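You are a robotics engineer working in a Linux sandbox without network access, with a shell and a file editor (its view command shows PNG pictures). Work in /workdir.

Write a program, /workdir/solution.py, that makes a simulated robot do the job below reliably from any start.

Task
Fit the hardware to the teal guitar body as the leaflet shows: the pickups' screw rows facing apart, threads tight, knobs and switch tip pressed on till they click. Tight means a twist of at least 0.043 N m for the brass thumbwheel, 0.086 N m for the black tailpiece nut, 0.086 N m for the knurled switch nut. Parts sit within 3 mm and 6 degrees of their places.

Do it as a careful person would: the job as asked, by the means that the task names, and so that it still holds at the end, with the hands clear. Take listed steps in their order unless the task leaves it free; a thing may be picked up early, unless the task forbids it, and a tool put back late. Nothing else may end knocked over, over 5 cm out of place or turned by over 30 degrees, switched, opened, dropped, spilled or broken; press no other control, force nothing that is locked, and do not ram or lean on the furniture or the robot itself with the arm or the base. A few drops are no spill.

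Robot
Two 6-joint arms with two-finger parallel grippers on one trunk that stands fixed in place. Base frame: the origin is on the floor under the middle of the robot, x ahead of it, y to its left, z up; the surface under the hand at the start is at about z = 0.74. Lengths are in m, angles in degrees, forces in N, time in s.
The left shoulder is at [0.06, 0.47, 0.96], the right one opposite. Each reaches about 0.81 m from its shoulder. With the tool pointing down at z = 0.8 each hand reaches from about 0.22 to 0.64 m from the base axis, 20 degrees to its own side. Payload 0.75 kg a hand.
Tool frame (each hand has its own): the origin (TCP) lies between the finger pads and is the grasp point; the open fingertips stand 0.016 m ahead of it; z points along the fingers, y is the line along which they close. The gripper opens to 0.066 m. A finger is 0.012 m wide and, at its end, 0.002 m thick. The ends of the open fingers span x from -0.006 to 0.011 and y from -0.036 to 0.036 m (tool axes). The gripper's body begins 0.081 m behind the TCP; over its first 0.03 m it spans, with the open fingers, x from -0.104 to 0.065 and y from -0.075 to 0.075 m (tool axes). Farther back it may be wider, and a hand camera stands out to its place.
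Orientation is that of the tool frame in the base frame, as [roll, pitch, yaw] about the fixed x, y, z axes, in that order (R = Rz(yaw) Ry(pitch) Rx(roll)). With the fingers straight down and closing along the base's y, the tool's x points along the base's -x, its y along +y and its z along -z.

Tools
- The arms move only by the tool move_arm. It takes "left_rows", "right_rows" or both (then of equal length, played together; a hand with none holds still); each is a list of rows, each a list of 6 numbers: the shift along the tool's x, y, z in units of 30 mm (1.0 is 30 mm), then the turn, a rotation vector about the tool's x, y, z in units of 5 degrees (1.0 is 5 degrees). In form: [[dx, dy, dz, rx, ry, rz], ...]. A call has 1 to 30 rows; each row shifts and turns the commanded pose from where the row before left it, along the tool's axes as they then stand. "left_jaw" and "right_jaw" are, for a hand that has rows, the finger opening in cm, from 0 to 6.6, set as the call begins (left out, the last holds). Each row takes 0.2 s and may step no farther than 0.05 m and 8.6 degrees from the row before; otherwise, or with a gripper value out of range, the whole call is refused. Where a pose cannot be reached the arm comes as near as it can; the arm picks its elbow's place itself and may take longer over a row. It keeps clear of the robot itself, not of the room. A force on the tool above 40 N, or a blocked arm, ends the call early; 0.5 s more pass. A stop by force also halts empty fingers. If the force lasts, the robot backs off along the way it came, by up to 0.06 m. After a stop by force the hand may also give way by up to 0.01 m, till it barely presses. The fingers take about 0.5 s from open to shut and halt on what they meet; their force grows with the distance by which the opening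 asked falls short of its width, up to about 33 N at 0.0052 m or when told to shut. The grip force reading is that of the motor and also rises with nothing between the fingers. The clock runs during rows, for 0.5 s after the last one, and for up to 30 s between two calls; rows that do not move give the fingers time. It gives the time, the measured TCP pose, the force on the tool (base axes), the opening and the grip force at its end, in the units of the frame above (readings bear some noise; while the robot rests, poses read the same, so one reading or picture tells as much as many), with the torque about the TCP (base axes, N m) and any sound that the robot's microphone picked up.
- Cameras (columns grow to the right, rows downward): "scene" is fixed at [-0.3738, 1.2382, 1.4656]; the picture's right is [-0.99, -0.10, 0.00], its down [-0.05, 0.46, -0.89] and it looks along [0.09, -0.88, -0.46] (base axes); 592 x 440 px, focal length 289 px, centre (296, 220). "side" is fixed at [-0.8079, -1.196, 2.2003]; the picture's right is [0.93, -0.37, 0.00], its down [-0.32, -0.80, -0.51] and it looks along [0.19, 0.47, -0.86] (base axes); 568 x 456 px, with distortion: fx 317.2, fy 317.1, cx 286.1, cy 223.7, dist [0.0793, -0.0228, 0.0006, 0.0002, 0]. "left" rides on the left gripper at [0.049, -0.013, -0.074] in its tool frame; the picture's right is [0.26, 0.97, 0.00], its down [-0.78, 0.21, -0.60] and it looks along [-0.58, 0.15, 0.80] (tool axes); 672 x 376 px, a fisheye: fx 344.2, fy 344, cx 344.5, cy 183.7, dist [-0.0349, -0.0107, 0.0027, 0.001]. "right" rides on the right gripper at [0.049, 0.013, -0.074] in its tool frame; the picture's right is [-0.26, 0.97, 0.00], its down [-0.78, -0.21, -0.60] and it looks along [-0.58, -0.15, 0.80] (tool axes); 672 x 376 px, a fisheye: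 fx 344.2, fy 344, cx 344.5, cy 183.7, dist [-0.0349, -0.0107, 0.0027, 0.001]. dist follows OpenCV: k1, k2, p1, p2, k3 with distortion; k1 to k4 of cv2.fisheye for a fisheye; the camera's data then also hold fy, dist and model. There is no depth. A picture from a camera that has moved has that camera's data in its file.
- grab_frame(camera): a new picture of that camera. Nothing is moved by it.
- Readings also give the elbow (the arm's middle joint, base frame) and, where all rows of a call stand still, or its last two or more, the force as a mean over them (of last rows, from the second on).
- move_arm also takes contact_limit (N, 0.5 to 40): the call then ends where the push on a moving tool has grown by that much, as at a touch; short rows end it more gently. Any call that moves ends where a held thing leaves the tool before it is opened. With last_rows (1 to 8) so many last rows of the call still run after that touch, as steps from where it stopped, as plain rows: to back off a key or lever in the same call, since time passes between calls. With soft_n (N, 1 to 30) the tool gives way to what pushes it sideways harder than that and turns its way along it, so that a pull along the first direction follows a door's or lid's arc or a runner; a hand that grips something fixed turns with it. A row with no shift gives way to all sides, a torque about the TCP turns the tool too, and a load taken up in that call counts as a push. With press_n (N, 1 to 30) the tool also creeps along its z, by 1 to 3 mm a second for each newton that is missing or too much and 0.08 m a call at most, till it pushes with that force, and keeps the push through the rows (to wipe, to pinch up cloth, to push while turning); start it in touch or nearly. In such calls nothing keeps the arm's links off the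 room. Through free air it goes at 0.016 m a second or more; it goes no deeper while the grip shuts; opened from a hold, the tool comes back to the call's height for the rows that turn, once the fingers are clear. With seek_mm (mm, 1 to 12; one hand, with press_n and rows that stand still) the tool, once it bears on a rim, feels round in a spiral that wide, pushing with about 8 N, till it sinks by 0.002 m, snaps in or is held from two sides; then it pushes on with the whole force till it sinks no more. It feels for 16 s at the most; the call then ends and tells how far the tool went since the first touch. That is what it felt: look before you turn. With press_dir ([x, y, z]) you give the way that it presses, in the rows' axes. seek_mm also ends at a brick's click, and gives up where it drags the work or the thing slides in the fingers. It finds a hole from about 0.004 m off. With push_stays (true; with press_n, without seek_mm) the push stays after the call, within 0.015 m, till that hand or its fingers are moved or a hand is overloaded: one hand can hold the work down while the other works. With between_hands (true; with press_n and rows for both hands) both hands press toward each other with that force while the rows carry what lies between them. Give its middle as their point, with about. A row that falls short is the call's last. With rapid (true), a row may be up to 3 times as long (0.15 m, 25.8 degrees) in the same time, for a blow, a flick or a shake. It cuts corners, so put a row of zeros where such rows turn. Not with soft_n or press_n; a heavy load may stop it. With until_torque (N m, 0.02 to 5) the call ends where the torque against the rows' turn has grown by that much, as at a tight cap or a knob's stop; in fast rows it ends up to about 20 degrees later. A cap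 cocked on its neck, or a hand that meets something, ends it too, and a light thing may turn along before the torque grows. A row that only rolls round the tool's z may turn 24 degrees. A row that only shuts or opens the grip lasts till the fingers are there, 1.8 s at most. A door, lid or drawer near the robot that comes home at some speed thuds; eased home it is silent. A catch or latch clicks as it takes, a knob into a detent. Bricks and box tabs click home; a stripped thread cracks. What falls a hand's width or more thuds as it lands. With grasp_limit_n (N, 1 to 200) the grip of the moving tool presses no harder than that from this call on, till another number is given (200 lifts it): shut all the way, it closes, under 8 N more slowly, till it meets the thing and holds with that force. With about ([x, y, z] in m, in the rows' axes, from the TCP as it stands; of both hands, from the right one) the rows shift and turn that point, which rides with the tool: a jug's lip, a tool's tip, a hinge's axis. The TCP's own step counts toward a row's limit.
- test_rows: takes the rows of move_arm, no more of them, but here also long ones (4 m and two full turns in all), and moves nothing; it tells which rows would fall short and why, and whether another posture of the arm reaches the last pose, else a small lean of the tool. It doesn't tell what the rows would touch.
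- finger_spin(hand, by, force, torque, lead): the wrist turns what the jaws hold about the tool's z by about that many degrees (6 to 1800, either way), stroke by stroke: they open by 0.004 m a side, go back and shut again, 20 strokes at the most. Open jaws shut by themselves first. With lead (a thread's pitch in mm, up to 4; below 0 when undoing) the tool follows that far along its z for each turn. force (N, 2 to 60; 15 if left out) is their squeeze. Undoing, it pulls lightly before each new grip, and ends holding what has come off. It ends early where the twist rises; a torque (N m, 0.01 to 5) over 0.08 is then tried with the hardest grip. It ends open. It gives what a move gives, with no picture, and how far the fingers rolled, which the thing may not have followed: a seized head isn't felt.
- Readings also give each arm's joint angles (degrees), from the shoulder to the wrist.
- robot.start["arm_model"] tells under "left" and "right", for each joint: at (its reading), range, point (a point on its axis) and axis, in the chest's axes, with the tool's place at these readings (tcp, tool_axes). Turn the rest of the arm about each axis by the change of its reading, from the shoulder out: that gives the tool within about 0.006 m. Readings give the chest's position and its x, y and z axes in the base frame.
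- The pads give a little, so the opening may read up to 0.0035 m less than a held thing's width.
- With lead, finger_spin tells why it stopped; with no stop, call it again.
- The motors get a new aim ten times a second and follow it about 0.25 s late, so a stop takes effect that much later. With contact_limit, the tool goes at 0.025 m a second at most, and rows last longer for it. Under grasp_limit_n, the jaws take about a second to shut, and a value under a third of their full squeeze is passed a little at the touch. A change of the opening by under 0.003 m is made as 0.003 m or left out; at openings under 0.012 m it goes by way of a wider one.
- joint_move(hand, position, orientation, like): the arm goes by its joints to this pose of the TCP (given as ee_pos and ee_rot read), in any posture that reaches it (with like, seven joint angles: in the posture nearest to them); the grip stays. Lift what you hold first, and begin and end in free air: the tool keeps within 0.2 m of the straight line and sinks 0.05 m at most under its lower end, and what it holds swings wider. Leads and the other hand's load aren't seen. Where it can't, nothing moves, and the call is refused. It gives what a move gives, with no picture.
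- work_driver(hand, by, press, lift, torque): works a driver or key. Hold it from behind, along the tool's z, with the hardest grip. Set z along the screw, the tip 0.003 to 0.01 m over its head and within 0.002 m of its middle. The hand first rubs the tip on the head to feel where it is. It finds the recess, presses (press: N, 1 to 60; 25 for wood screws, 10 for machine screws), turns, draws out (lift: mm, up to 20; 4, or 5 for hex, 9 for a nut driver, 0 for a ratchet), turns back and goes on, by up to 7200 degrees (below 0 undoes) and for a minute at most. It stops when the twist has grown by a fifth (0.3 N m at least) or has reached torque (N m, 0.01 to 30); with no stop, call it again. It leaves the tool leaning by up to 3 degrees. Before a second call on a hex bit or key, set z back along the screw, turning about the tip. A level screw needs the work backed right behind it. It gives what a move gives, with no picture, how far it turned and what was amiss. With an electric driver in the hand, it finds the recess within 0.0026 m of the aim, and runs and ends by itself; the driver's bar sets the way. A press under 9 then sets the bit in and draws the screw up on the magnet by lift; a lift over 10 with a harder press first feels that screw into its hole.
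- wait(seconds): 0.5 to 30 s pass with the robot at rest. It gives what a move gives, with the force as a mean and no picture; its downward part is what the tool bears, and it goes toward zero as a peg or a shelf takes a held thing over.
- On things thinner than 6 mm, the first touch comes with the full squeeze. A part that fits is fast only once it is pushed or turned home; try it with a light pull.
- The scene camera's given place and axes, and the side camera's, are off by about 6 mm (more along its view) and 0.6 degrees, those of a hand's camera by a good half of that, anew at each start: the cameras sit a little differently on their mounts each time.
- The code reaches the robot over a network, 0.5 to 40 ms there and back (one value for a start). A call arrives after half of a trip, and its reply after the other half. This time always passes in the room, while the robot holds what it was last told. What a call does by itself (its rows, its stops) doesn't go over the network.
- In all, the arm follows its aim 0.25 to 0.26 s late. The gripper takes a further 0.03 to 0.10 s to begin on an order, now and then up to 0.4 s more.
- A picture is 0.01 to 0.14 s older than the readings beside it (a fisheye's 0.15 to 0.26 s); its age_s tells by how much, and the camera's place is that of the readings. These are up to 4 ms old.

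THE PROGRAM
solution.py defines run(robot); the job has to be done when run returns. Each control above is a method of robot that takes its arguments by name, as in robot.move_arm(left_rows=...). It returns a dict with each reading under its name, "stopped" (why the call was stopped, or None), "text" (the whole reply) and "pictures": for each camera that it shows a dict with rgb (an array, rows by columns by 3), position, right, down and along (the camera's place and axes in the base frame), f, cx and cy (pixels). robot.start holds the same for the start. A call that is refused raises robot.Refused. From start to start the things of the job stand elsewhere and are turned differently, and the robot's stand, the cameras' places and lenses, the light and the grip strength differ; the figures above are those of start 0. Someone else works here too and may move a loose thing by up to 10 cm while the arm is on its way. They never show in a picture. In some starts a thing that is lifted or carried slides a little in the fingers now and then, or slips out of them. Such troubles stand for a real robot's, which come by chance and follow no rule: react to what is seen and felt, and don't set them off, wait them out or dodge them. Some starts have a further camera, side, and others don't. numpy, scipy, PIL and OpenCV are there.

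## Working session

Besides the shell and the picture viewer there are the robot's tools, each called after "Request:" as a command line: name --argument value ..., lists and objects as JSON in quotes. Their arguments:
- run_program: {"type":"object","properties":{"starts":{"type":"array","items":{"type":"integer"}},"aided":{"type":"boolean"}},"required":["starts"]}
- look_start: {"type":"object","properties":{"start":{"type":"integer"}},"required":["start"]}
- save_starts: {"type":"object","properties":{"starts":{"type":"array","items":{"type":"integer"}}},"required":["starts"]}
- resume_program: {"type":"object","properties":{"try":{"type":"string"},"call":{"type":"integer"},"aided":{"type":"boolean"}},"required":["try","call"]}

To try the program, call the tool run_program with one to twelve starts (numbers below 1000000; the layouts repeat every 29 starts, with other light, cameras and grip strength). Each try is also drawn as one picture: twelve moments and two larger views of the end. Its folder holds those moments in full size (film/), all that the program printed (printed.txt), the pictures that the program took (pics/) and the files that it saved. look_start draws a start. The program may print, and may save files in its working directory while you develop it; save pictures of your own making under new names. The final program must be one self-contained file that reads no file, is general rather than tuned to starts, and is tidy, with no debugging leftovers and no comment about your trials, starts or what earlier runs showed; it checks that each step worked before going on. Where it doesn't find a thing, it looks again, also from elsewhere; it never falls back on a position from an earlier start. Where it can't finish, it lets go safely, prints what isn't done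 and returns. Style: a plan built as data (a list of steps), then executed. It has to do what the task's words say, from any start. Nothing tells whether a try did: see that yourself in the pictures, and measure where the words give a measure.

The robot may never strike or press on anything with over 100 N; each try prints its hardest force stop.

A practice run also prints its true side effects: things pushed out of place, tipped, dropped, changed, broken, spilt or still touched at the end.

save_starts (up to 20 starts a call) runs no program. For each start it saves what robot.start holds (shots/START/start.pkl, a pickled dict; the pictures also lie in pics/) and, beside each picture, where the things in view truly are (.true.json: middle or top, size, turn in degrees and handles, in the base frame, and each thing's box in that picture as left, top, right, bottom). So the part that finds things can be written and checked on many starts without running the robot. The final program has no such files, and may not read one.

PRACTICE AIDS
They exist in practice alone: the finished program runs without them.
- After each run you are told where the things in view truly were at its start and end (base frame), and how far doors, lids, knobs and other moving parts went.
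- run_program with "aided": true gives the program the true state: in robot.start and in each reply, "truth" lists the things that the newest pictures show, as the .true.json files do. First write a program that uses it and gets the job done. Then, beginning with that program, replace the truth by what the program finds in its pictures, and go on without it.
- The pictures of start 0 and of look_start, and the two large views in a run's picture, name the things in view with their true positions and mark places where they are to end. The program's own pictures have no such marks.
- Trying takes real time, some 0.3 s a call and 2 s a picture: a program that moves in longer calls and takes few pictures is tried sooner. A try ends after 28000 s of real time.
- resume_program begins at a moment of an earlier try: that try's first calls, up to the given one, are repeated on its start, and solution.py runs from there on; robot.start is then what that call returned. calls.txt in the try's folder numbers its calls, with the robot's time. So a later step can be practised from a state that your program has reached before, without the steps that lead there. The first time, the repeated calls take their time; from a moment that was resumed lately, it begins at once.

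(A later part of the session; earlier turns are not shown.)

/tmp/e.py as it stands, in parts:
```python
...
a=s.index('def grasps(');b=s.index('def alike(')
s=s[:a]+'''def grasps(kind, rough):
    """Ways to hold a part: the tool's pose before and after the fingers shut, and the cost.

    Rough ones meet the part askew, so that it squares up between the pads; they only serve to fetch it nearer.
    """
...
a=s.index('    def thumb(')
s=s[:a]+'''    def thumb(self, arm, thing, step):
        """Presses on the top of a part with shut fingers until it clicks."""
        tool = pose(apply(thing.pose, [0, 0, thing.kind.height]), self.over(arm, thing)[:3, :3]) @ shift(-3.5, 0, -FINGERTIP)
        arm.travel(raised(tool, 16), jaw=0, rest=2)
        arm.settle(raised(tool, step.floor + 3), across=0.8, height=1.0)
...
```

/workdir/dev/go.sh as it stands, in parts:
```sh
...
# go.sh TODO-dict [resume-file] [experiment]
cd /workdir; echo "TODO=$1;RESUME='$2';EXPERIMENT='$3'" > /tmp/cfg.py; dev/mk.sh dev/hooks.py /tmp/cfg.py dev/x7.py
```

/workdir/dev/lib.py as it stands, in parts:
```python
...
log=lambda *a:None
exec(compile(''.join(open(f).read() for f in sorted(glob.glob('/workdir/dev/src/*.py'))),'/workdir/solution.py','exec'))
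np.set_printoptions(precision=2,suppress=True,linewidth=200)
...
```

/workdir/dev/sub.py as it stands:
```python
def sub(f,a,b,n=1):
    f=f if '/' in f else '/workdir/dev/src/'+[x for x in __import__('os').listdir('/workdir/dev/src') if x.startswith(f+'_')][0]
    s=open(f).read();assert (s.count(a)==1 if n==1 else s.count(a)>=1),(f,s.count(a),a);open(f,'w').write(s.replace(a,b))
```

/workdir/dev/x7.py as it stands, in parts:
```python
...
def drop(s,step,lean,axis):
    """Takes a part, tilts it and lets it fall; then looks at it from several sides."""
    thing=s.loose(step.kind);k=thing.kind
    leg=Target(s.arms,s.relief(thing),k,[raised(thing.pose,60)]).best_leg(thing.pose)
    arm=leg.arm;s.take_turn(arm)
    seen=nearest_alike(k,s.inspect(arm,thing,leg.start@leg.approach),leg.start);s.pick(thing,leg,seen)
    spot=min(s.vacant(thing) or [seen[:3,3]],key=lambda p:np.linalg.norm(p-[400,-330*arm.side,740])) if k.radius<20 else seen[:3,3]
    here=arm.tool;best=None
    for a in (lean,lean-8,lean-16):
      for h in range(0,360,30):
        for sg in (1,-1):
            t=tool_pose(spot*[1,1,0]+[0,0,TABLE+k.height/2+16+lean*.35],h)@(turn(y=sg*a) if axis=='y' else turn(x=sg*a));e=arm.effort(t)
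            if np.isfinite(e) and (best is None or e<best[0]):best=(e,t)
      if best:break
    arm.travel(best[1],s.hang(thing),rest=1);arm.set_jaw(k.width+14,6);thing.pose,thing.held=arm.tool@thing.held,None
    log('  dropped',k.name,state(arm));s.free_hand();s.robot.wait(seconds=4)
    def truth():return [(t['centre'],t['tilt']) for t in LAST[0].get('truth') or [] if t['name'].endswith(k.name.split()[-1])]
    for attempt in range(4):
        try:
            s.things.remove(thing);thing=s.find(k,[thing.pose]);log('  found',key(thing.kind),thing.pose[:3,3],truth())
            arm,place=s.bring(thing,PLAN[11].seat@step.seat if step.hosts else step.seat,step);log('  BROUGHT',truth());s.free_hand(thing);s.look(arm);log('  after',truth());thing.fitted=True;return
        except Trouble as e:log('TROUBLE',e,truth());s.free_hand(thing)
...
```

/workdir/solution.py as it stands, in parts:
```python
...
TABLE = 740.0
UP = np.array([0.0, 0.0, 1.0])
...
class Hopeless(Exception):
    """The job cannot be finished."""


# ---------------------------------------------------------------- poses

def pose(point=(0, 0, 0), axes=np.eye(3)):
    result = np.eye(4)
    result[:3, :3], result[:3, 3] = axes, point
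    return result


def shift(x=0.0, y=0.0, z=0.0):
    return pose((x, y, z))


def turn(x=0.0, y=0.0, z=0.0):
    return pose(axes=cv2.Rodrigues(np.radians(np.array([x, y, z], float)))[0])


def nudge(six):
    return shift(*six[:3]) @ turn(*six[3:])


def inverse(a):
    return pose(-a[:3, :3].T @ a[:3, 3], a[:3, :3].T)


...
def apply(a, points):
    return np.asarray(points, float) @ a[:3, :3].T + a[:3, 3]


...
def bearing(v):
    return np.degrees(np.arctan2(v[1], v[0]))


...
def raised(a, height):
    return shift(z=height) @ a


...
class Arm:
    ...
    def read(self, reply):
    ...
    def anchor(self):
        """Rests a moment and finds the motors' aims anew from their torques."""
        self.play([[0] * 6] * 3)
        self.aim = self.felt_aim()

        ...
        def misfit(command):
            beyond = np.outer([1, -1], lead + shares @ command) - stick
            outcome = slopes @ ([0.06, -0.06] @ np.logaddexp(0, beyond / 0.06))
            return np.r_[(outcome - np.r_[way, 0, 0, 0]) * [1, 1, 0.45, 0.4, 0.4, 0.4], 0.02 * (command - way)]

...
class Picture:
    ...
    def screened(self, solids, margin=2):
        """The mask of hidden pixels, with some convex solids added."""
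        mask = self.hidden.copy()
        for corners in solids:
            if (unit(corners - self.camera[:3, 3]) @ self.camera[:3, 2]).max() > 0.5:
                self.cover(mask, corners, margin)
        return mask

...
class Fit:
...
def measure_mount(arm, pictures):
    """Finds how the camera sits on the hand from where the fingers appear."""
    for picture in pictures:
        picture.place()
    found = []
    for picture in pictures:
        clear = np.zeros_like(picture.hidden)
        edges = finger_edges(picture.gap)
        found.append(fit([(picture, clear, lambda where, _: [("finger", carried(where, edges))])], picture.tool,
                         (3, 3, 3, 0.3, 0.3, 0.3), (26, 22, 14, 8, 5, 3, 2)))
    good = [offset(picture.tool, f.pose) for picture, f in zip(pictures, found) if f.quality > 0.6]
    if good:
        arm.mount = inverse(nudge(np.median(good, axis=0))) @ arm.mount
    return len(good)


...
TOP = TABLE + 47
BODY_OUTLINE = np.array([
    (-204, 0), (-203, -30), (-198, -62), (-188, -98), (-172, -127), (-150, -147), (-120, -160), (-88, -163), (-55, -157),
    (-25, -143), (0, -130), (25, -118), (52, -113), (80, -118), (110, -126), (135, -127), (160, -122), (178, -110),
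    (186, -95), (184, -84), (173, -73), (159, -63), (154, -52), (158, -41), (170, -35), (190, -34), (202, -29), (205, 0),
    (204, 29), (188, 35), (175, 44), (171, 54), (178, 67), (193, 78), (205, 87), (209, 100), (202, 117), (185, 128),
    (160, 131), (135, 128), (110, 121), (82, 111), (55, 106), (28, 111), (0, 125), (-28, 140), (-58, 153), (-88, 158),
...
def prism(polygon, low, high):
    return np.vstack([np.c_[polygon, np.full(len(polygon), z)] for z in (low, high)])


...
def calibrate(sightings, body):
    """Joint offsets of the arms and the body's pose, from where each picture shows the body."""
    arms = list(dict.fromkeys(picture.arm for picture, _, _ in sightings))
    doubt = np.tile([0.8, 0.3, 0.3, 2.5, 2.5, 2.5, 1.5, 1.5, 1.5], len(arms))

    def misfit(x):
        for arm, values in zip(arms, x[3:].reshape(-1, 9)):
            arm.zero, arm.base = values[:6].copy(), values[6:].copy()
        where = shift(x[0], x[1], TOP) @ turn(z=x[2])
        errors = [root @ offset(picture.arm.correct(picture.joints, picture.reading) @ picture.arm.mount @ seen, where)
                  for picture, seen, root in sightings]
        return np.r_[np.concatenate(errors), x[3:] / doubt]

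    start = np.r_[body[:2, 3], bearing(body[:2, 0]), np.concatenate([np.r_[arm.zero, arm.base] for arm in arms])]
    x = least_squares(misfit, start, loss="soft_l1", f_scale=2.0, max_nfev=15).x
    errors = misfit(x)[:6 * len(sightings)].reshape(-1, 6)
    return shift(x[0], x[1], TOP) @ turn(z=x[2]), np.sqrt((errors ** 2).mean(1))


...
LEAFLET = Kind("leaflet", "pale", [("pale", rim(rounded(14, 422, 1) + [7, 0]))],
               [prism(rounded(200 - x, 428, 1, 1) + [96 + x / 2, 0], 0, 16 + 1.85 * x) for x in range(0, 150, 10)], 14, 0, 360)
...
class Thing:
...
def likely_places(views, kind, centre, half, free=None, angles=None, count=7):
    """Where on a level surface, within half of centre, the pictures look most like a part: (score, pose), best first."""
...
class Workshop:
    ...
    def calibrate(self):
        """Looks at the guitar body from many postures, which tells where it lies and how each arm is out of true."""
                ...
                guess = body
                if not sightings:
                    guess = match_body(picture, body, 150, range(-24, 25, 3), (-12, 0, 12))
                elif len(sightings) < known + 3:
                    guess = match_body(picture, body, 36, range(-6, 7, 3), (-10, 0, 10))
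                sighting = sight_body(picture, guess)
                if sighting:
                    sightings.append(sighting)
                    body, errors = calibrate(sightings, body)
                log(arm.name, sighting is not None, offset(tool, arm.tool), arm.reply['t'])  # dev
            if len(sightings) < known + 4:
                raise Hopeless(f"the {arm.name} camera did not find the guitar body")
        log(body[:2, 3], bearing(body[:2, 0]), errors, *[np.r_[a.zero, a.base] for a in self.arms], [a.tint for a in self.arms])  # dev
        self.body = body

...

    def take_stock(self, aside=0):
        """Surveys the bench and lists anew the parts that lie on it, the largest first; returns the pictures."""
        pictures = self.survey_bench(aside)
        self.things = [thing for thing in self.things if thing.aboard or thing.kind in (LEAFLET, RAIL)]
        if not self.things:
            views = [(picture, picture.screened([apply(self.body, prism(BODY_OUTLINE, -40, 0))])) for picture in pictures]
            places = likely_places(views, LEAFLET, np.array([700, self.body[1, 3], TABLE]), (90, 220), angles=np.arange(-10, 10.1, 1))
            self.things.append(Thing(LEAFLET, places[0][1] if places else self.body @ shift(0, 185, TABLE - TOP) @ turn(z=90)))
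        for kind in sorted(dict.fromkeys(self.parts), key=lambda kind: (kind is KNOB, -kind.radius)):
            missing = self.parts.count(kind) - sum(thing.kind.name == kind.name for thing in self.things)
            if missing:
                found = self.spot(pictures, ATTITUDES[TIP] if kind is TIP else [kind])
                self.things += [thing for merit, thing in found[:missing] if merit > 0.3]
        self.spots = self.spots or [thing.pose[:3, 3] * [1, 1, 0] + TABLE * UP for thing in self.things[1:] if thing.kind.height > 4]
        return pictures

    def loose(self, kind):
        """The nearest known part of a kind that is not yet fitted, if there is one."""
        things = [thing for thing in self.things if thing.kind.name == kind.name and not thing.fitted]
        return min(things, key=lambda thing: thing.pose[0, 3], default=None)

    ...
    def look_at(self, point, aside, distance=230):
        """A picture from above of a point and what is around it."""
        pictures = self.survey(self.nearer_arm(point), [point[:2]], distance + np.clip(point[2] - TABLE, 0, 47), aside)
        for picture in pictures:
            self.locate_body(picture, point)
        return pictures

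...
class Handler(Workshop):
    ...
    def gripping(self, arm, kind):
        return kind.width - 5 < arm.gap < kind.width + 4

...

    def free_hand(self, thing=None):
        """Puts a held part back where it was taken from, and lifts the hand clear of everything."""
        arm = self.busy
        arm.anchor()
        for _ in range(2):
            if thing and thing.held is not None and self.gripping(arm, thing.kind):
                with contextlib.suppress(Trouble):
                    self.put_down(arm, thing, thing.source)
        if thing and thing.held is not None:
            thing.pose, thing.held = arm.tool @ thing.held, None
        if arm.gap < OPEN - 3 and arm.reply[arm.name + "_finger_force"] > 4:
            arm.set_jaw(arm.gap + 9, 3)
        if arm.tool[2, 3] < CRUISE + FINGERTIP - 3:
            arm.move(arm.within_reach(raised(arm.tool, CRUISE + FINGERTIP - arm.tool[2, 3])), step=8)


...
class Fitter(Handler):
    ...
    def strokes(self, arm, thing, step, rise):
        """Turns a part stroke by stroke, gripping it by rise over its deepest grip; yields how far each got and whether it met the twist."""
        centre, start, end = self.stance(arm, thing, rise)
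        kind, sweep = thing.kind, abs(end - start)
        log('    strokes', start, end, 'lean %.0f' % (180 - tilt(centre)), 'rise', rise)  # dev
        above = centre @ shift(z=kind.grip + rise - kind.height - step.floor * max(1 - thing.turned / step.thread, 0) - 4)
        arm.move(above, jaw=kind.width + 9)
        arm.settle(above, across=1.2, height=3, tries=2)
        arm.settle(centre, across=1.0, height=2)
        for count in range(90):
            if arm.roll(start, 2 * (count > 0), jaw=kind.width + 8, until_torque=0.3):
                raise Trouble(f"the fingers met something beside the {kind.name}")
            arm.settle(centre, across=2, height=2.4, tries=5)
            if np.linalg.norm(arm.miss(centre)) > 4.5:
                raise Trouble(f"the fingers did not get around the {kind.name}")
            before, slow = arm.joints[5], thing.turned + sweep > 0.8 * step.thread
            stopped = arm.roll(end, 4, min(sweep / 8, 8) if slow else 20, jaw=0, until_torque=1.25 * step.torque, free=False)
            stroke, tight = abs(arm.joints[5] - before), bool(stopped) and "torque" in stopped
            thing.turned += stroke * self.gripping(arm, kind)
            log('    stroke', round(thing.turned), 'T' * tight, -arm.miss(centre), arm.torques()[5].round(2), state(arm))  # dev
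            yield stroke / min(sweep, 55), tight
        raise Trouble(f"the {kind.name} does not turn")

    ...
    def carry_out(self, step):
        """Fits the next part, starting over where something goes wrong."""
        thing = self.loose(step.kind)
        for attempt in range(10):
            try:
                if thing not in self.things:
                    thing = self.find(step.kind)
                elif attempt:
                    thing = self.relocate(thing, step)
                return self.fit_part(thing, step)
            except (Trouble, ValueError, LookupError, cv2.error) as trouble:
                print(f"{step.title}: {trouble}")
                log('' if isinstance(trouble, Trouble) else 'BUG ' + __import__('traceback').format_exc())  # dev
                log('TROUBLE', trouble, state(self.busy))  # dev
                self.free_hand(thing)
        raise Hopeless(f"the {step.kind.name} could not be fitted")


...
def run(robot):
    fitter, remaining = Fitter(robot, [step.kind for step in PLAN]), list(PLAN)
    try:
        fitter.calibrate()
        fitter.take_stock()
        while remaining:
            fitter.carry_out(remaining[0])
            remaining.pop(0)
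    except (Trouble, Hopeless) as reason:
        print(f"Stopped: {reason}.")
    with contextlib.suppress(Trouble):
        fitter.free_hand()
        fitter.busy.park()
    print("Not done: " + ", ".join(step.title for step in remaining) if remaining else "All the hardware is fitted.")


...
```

```bash
cd /workdir; PYTHONPATH=dev:$PYTHONPATH python3 - <<'E'
from sub import sub
sub('j','''        kind, sweep = thing.kind, abs(end - start)
''','''        kind, sweep, centre = thing.kind, abs(end - start), raised(centre, -0.8 * min(thing.escapes, 2))
''')
sub('j','''"""Turns a part stroke by stroke, gripping it by rise over its deepest grip; yields how far each got and whether it met the twist."""''',
'''"""Turns a part stroke by stroke, gripping it by rise over its deepest grip, and a little deeper if it has escaped before.

        Yields how far each stroke got and whether it met the twist.
        """''')
sub('j','for attempt in range(10):','for attempt in range(14):')
sub('j','self.free_hand(thing)','self.free_hand()')
sub('i','''    def free_hand(self, thing=None):''','''    def free_hand(self):''')
sub('i','''        arm = self.busy
        arm.anchor()
''','''        arm, thing = self.busy, next((thing for thing in self.things if thing.held is not None), None)
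        arm.anchor()
''')
sub('i','''        for _ in range(2):
            if thing and thing.held is not None and self.gripping(arm, thing.kind):
                with contextlib.suppress(Trouble):''','''        for _ in range(2):
            if thing and thing.held is not None and self.gripping(arm, thing.kind):
                with contextlib.suppress(*MISHAPS):''')
sub('j','except (Trouble, ValueError, LookupError, cv2.error) as trouble:','except MISHAPS as trouble:')
sub('a','''    """The job cannot be finished."""
''','''    """The job cannot be finished."""


MISHAPS = (Trouble, ValueError, LookupError, cv2.error)     # a bad picture or pose can also upset the arithmetic
''')
sub('k','''    except (Trouble, Hopeless) as reason:
        print(f"Stopped: {reason}.")
    with contextlib.suppress(Trouble):''','''    except Exception as reason:
        print(f"Stopped: {reason}.")
    with contextlib.suppress(*MISHAPS):''')
sub('h','''        if not self.things:
            views = [(picture, picture.screened([apply(self.body, prism(BODY_OUTLINE, -40, 0))])) for picture in pictures]
            places = likely_places(views, LEAFLET, np.array([700, self.body[1, 3], TABLE]), (90, 220), angles=np.arange(-10, 10.1, 1))
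            self.things.append(Thing(LEAFLET, places[0][1] if places else self.body @ shift(0, 185, TABLE - TOP) @ turn(z=90)))
''','''        if not self.loose(LEAFLET):
            self.note_leaflet(pictures)
''')
sub('h','''    def take_stock(self, aside=0):''','''    def note_leaflet(self, pictures):
        """Finds the leaflet's stand behind the body, so that the hands keep off it; looks from other sides if it does not show."""
        behind = np.array([700, self.body[1, 3], TABLE])
        for aside in (0, 50, -50):
            pictures = pictures + (self.look_at(behind, aside) if aside else [])
            views = [(picture, picture.screened([apply(self.body, prism(BODY_OUTLINE, -40, 0))])) for picture in pictures]
            if places := likely_places(views, LEAFLET, behind, (90, 220), angles=np.arange(-10, 10.1, 1), count=1):
                return self.things.append(Thing(LEAFLET, places[0][1]))

    def take_stock(self, aside=0):''')
sub('h','''        self.spots = self.spots or [thing.pose[:3, 3] * [1, 1, 0] + TABLE * UP for thing in self.things[1:] if thing.kind.height > 4]
''','''        self.spots = self.spots or [np.r_[thing.pose[:2, 3], TABLE] for thing in self.things if thing.kind is not LEAFLET and thing.kind.height > 4]
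''')
sub('h','body, errors = calibrate(sightings, body)','body = calibrate(sightings, body)')
sub('h','bearing(body[:2, 0]), errors, *','bearing(body[:2, 0]), *')
sub('d','''    errors = misfit(x)[:6 * len(sightings)].reshape(-1, 6)
    return shift(x[0], x[1], TOP) @ turn(z=x[2]), np.sqrt((errors ** 2).mean(1))
''','''    misfit(x)
    return shift(x[0], x[1], TOP) @ turn(z=x[2])
''')
sub('d','''"""Joint offsets of the arms and the body's pose, from where each picture shows the body."""''','''"""Sets the joint offsets of the arms and returns the body's pose, from where each picture shows the body."""''')
sub('c','''        arm.mount = inverse(nudge(np.median(good, axis=0))) @ arm.mount
    return len(good)
''','''        arm.mount = inverse(nudge(np.median(good, axis=0))) @ arm.mount
''')
s=open('dev/x7.py').read().replace('free_hand(thing)','free_hand()');open('dev/x7.py','w').write(s)
E
cat > dev/final.sh <<'E'
#!/bin/bash
cd /workdir; cat dev/src/*.py | grep -v '  # dev$' | python3 -c "
import sys,re
s=sys.stdin.read();s=re.sub(r'\n{4,}','\n\n\n',s).rstrip()+'\n';open('solution.py','w').write(s)"
python3 - <<'P'
import ast,builtins,re
s=open('/workdir/solution.py').read();t=ast.parse(s)
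print(len(s.splitlines()),'lines; longest',max(map(len,s.splitlines())))
print('leftovers',re.findall(r'\b(?:log|note|keep|state|open)\(.*|# dev',s))
defined=set(dir(builtins));used=set();attrs=set();defs=[]
for n in ast.walk(t):
    if isinstance(n,(ast.FunctionDef,ast.ClassDef)):defined.add(n.name);defs.append(n.name)
    elif isinstance(n,ast.arg):defined.add(n.arg)
    elif isinstance(n,ast.alias):defined.add((n.asname or n.name).split('.')[0]);defs.append((n.asname or n.name))
    elif isinstance(n,ast.ExceptHandler) and n.name:defined.add(n.name)
    elif isinstance(n,ast.Name):(used if isinstance(n.ctx,ast.Load) else defined).add(n.id)
    elif isinstance(n,ast.Attribute) and isinstance(n.ctx,ast.Load):attrs.add(n.attr)
print('undefined',used-defined)
print('unused defs',[d for d in defs if d not in used|attrs and not d.startswith('__')])
print('unused globals',[x.id for n in t.body if isinstance(n,ast.Assign) for y in n.targets for x in ast.walk(y) if isinstance(x,ast.Name) and x.id not in used])
for f in ast.walk(t):
    if isinstance(f,ast.FunctionDef):
        st={n.id for n in ast.walk(f) if isinstance(n,ast.Name) and isinstance(n.ctx,ast.Store)}|{a.arg for a in f.args.args}
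        ld={n.id for n in ast.walk(f) if isinstance(n,ast.Name) and isinstance(n.ctx,ast.Load)}
        if st-ld-{'_','self'}:print('unused in',f.name,st-ld-{'_','self'})
P
E
chmod +x dev/final.sh; dev/final.sh
```

```text
1986 lines; longest 163
leftovers ['log(rgb.max(2) + 20) / 1.2,', 'log(rgb.min(2) + 20) / 0.7,', 'log(sample(picture.rgb, grid) + 20), 2.0, axis=1, order=1), axis=2) * 9']
undefined set()
unused defs []
unused globals []
```

```bash
cd /workdir; grep -n '#' solution.py | sed 's/.*# //' | grep -v '^---' | tr '\n' ';' | cut -c1-3500; echo; grep -n -i 'trial\|earlier\|tried\|start [0-9]\|seen to\|practice' solution.py | cut -c1-160; cp -r dev/src dev/src_038; cp solution.py dev/final_038.py
```

```text
a bad picture or pose can also upset the arithmetic;degrees per N m;x and z of the front edge of the robot's own deck;balls on the hand that keep off it;poses that the tool failed to get to;How much each pixel looks like a material; colours are scaled so that the table reads as WOOD.;the share of the edges that show on mirroring parts;Its frame lies in the top face, x toward the neck, y toward the switch.;A part's frame lies in the middle of its underside; the fingers close along its x.;the look of the part as a whole;(look, edges) or (look, corners of a convex solid);convex solids that make up the part;between the pads;height of the fingertips over the underside;turn after which it is the same again; 0 if it is round;where along y it may be held;corners of what shows its colour from above, if not its first feature;outline of a wide opening through it;for a fallen part: its kind when it has been turned up once, and that kind's frame in this one;less where its edges would fit the standing part too;of a row of like features along y;the height of the strips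 of wood that the thin parts lie on;on the guitar body;on its thread or shaft;how far it has been turned on its thread;in how many strokes running it has met the twist;how often the fingers have lost it while turning it;it turns without getting tight;which way round it lies has been settled from several sides;its pose in the frame of the tool that holds it;the same when the fingers shut;where it was last picked up, in the body's frame;the fingertips may brush the table;the part's pose, among those that look alike;the tool's pose in the part's frame before the fingers shut;and after;poses at which it may be put;what each of them costs later on;the best of them;in the tool's axes: the camera's clearest line of sight;where on the table parts lay at first;things that turned out not to be where they seemed;how far the body's neck end has been drawn toward the robot;where the part ends, in the frame of the body or of its first host;height over the seat at which it starts to enter;height over the seat at which the fingers let go of it or start to press;the twist that counts as tight, N m;about how far it turns until then;to be pressed on until it clicks;it jumps off if let go before the click, so it is pressed while held;the mounted parts that show where it goes, the plainest first;it would hide its host from the camera, so it is first held beside it;the body is first swung nearer, if the seat is far;

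768:        """Fits the part to views (picture, mask); a row of screws also matches when a step off, so the next steps are tried too."""
1388:        """The best of some candidates (merit, thing) that bears a closer look; those tried are struck off the list."""
1837:            for earlier, _ in views:
1838:                earlier.camera = self.body @ inverse(body) @ earlier.camera
```

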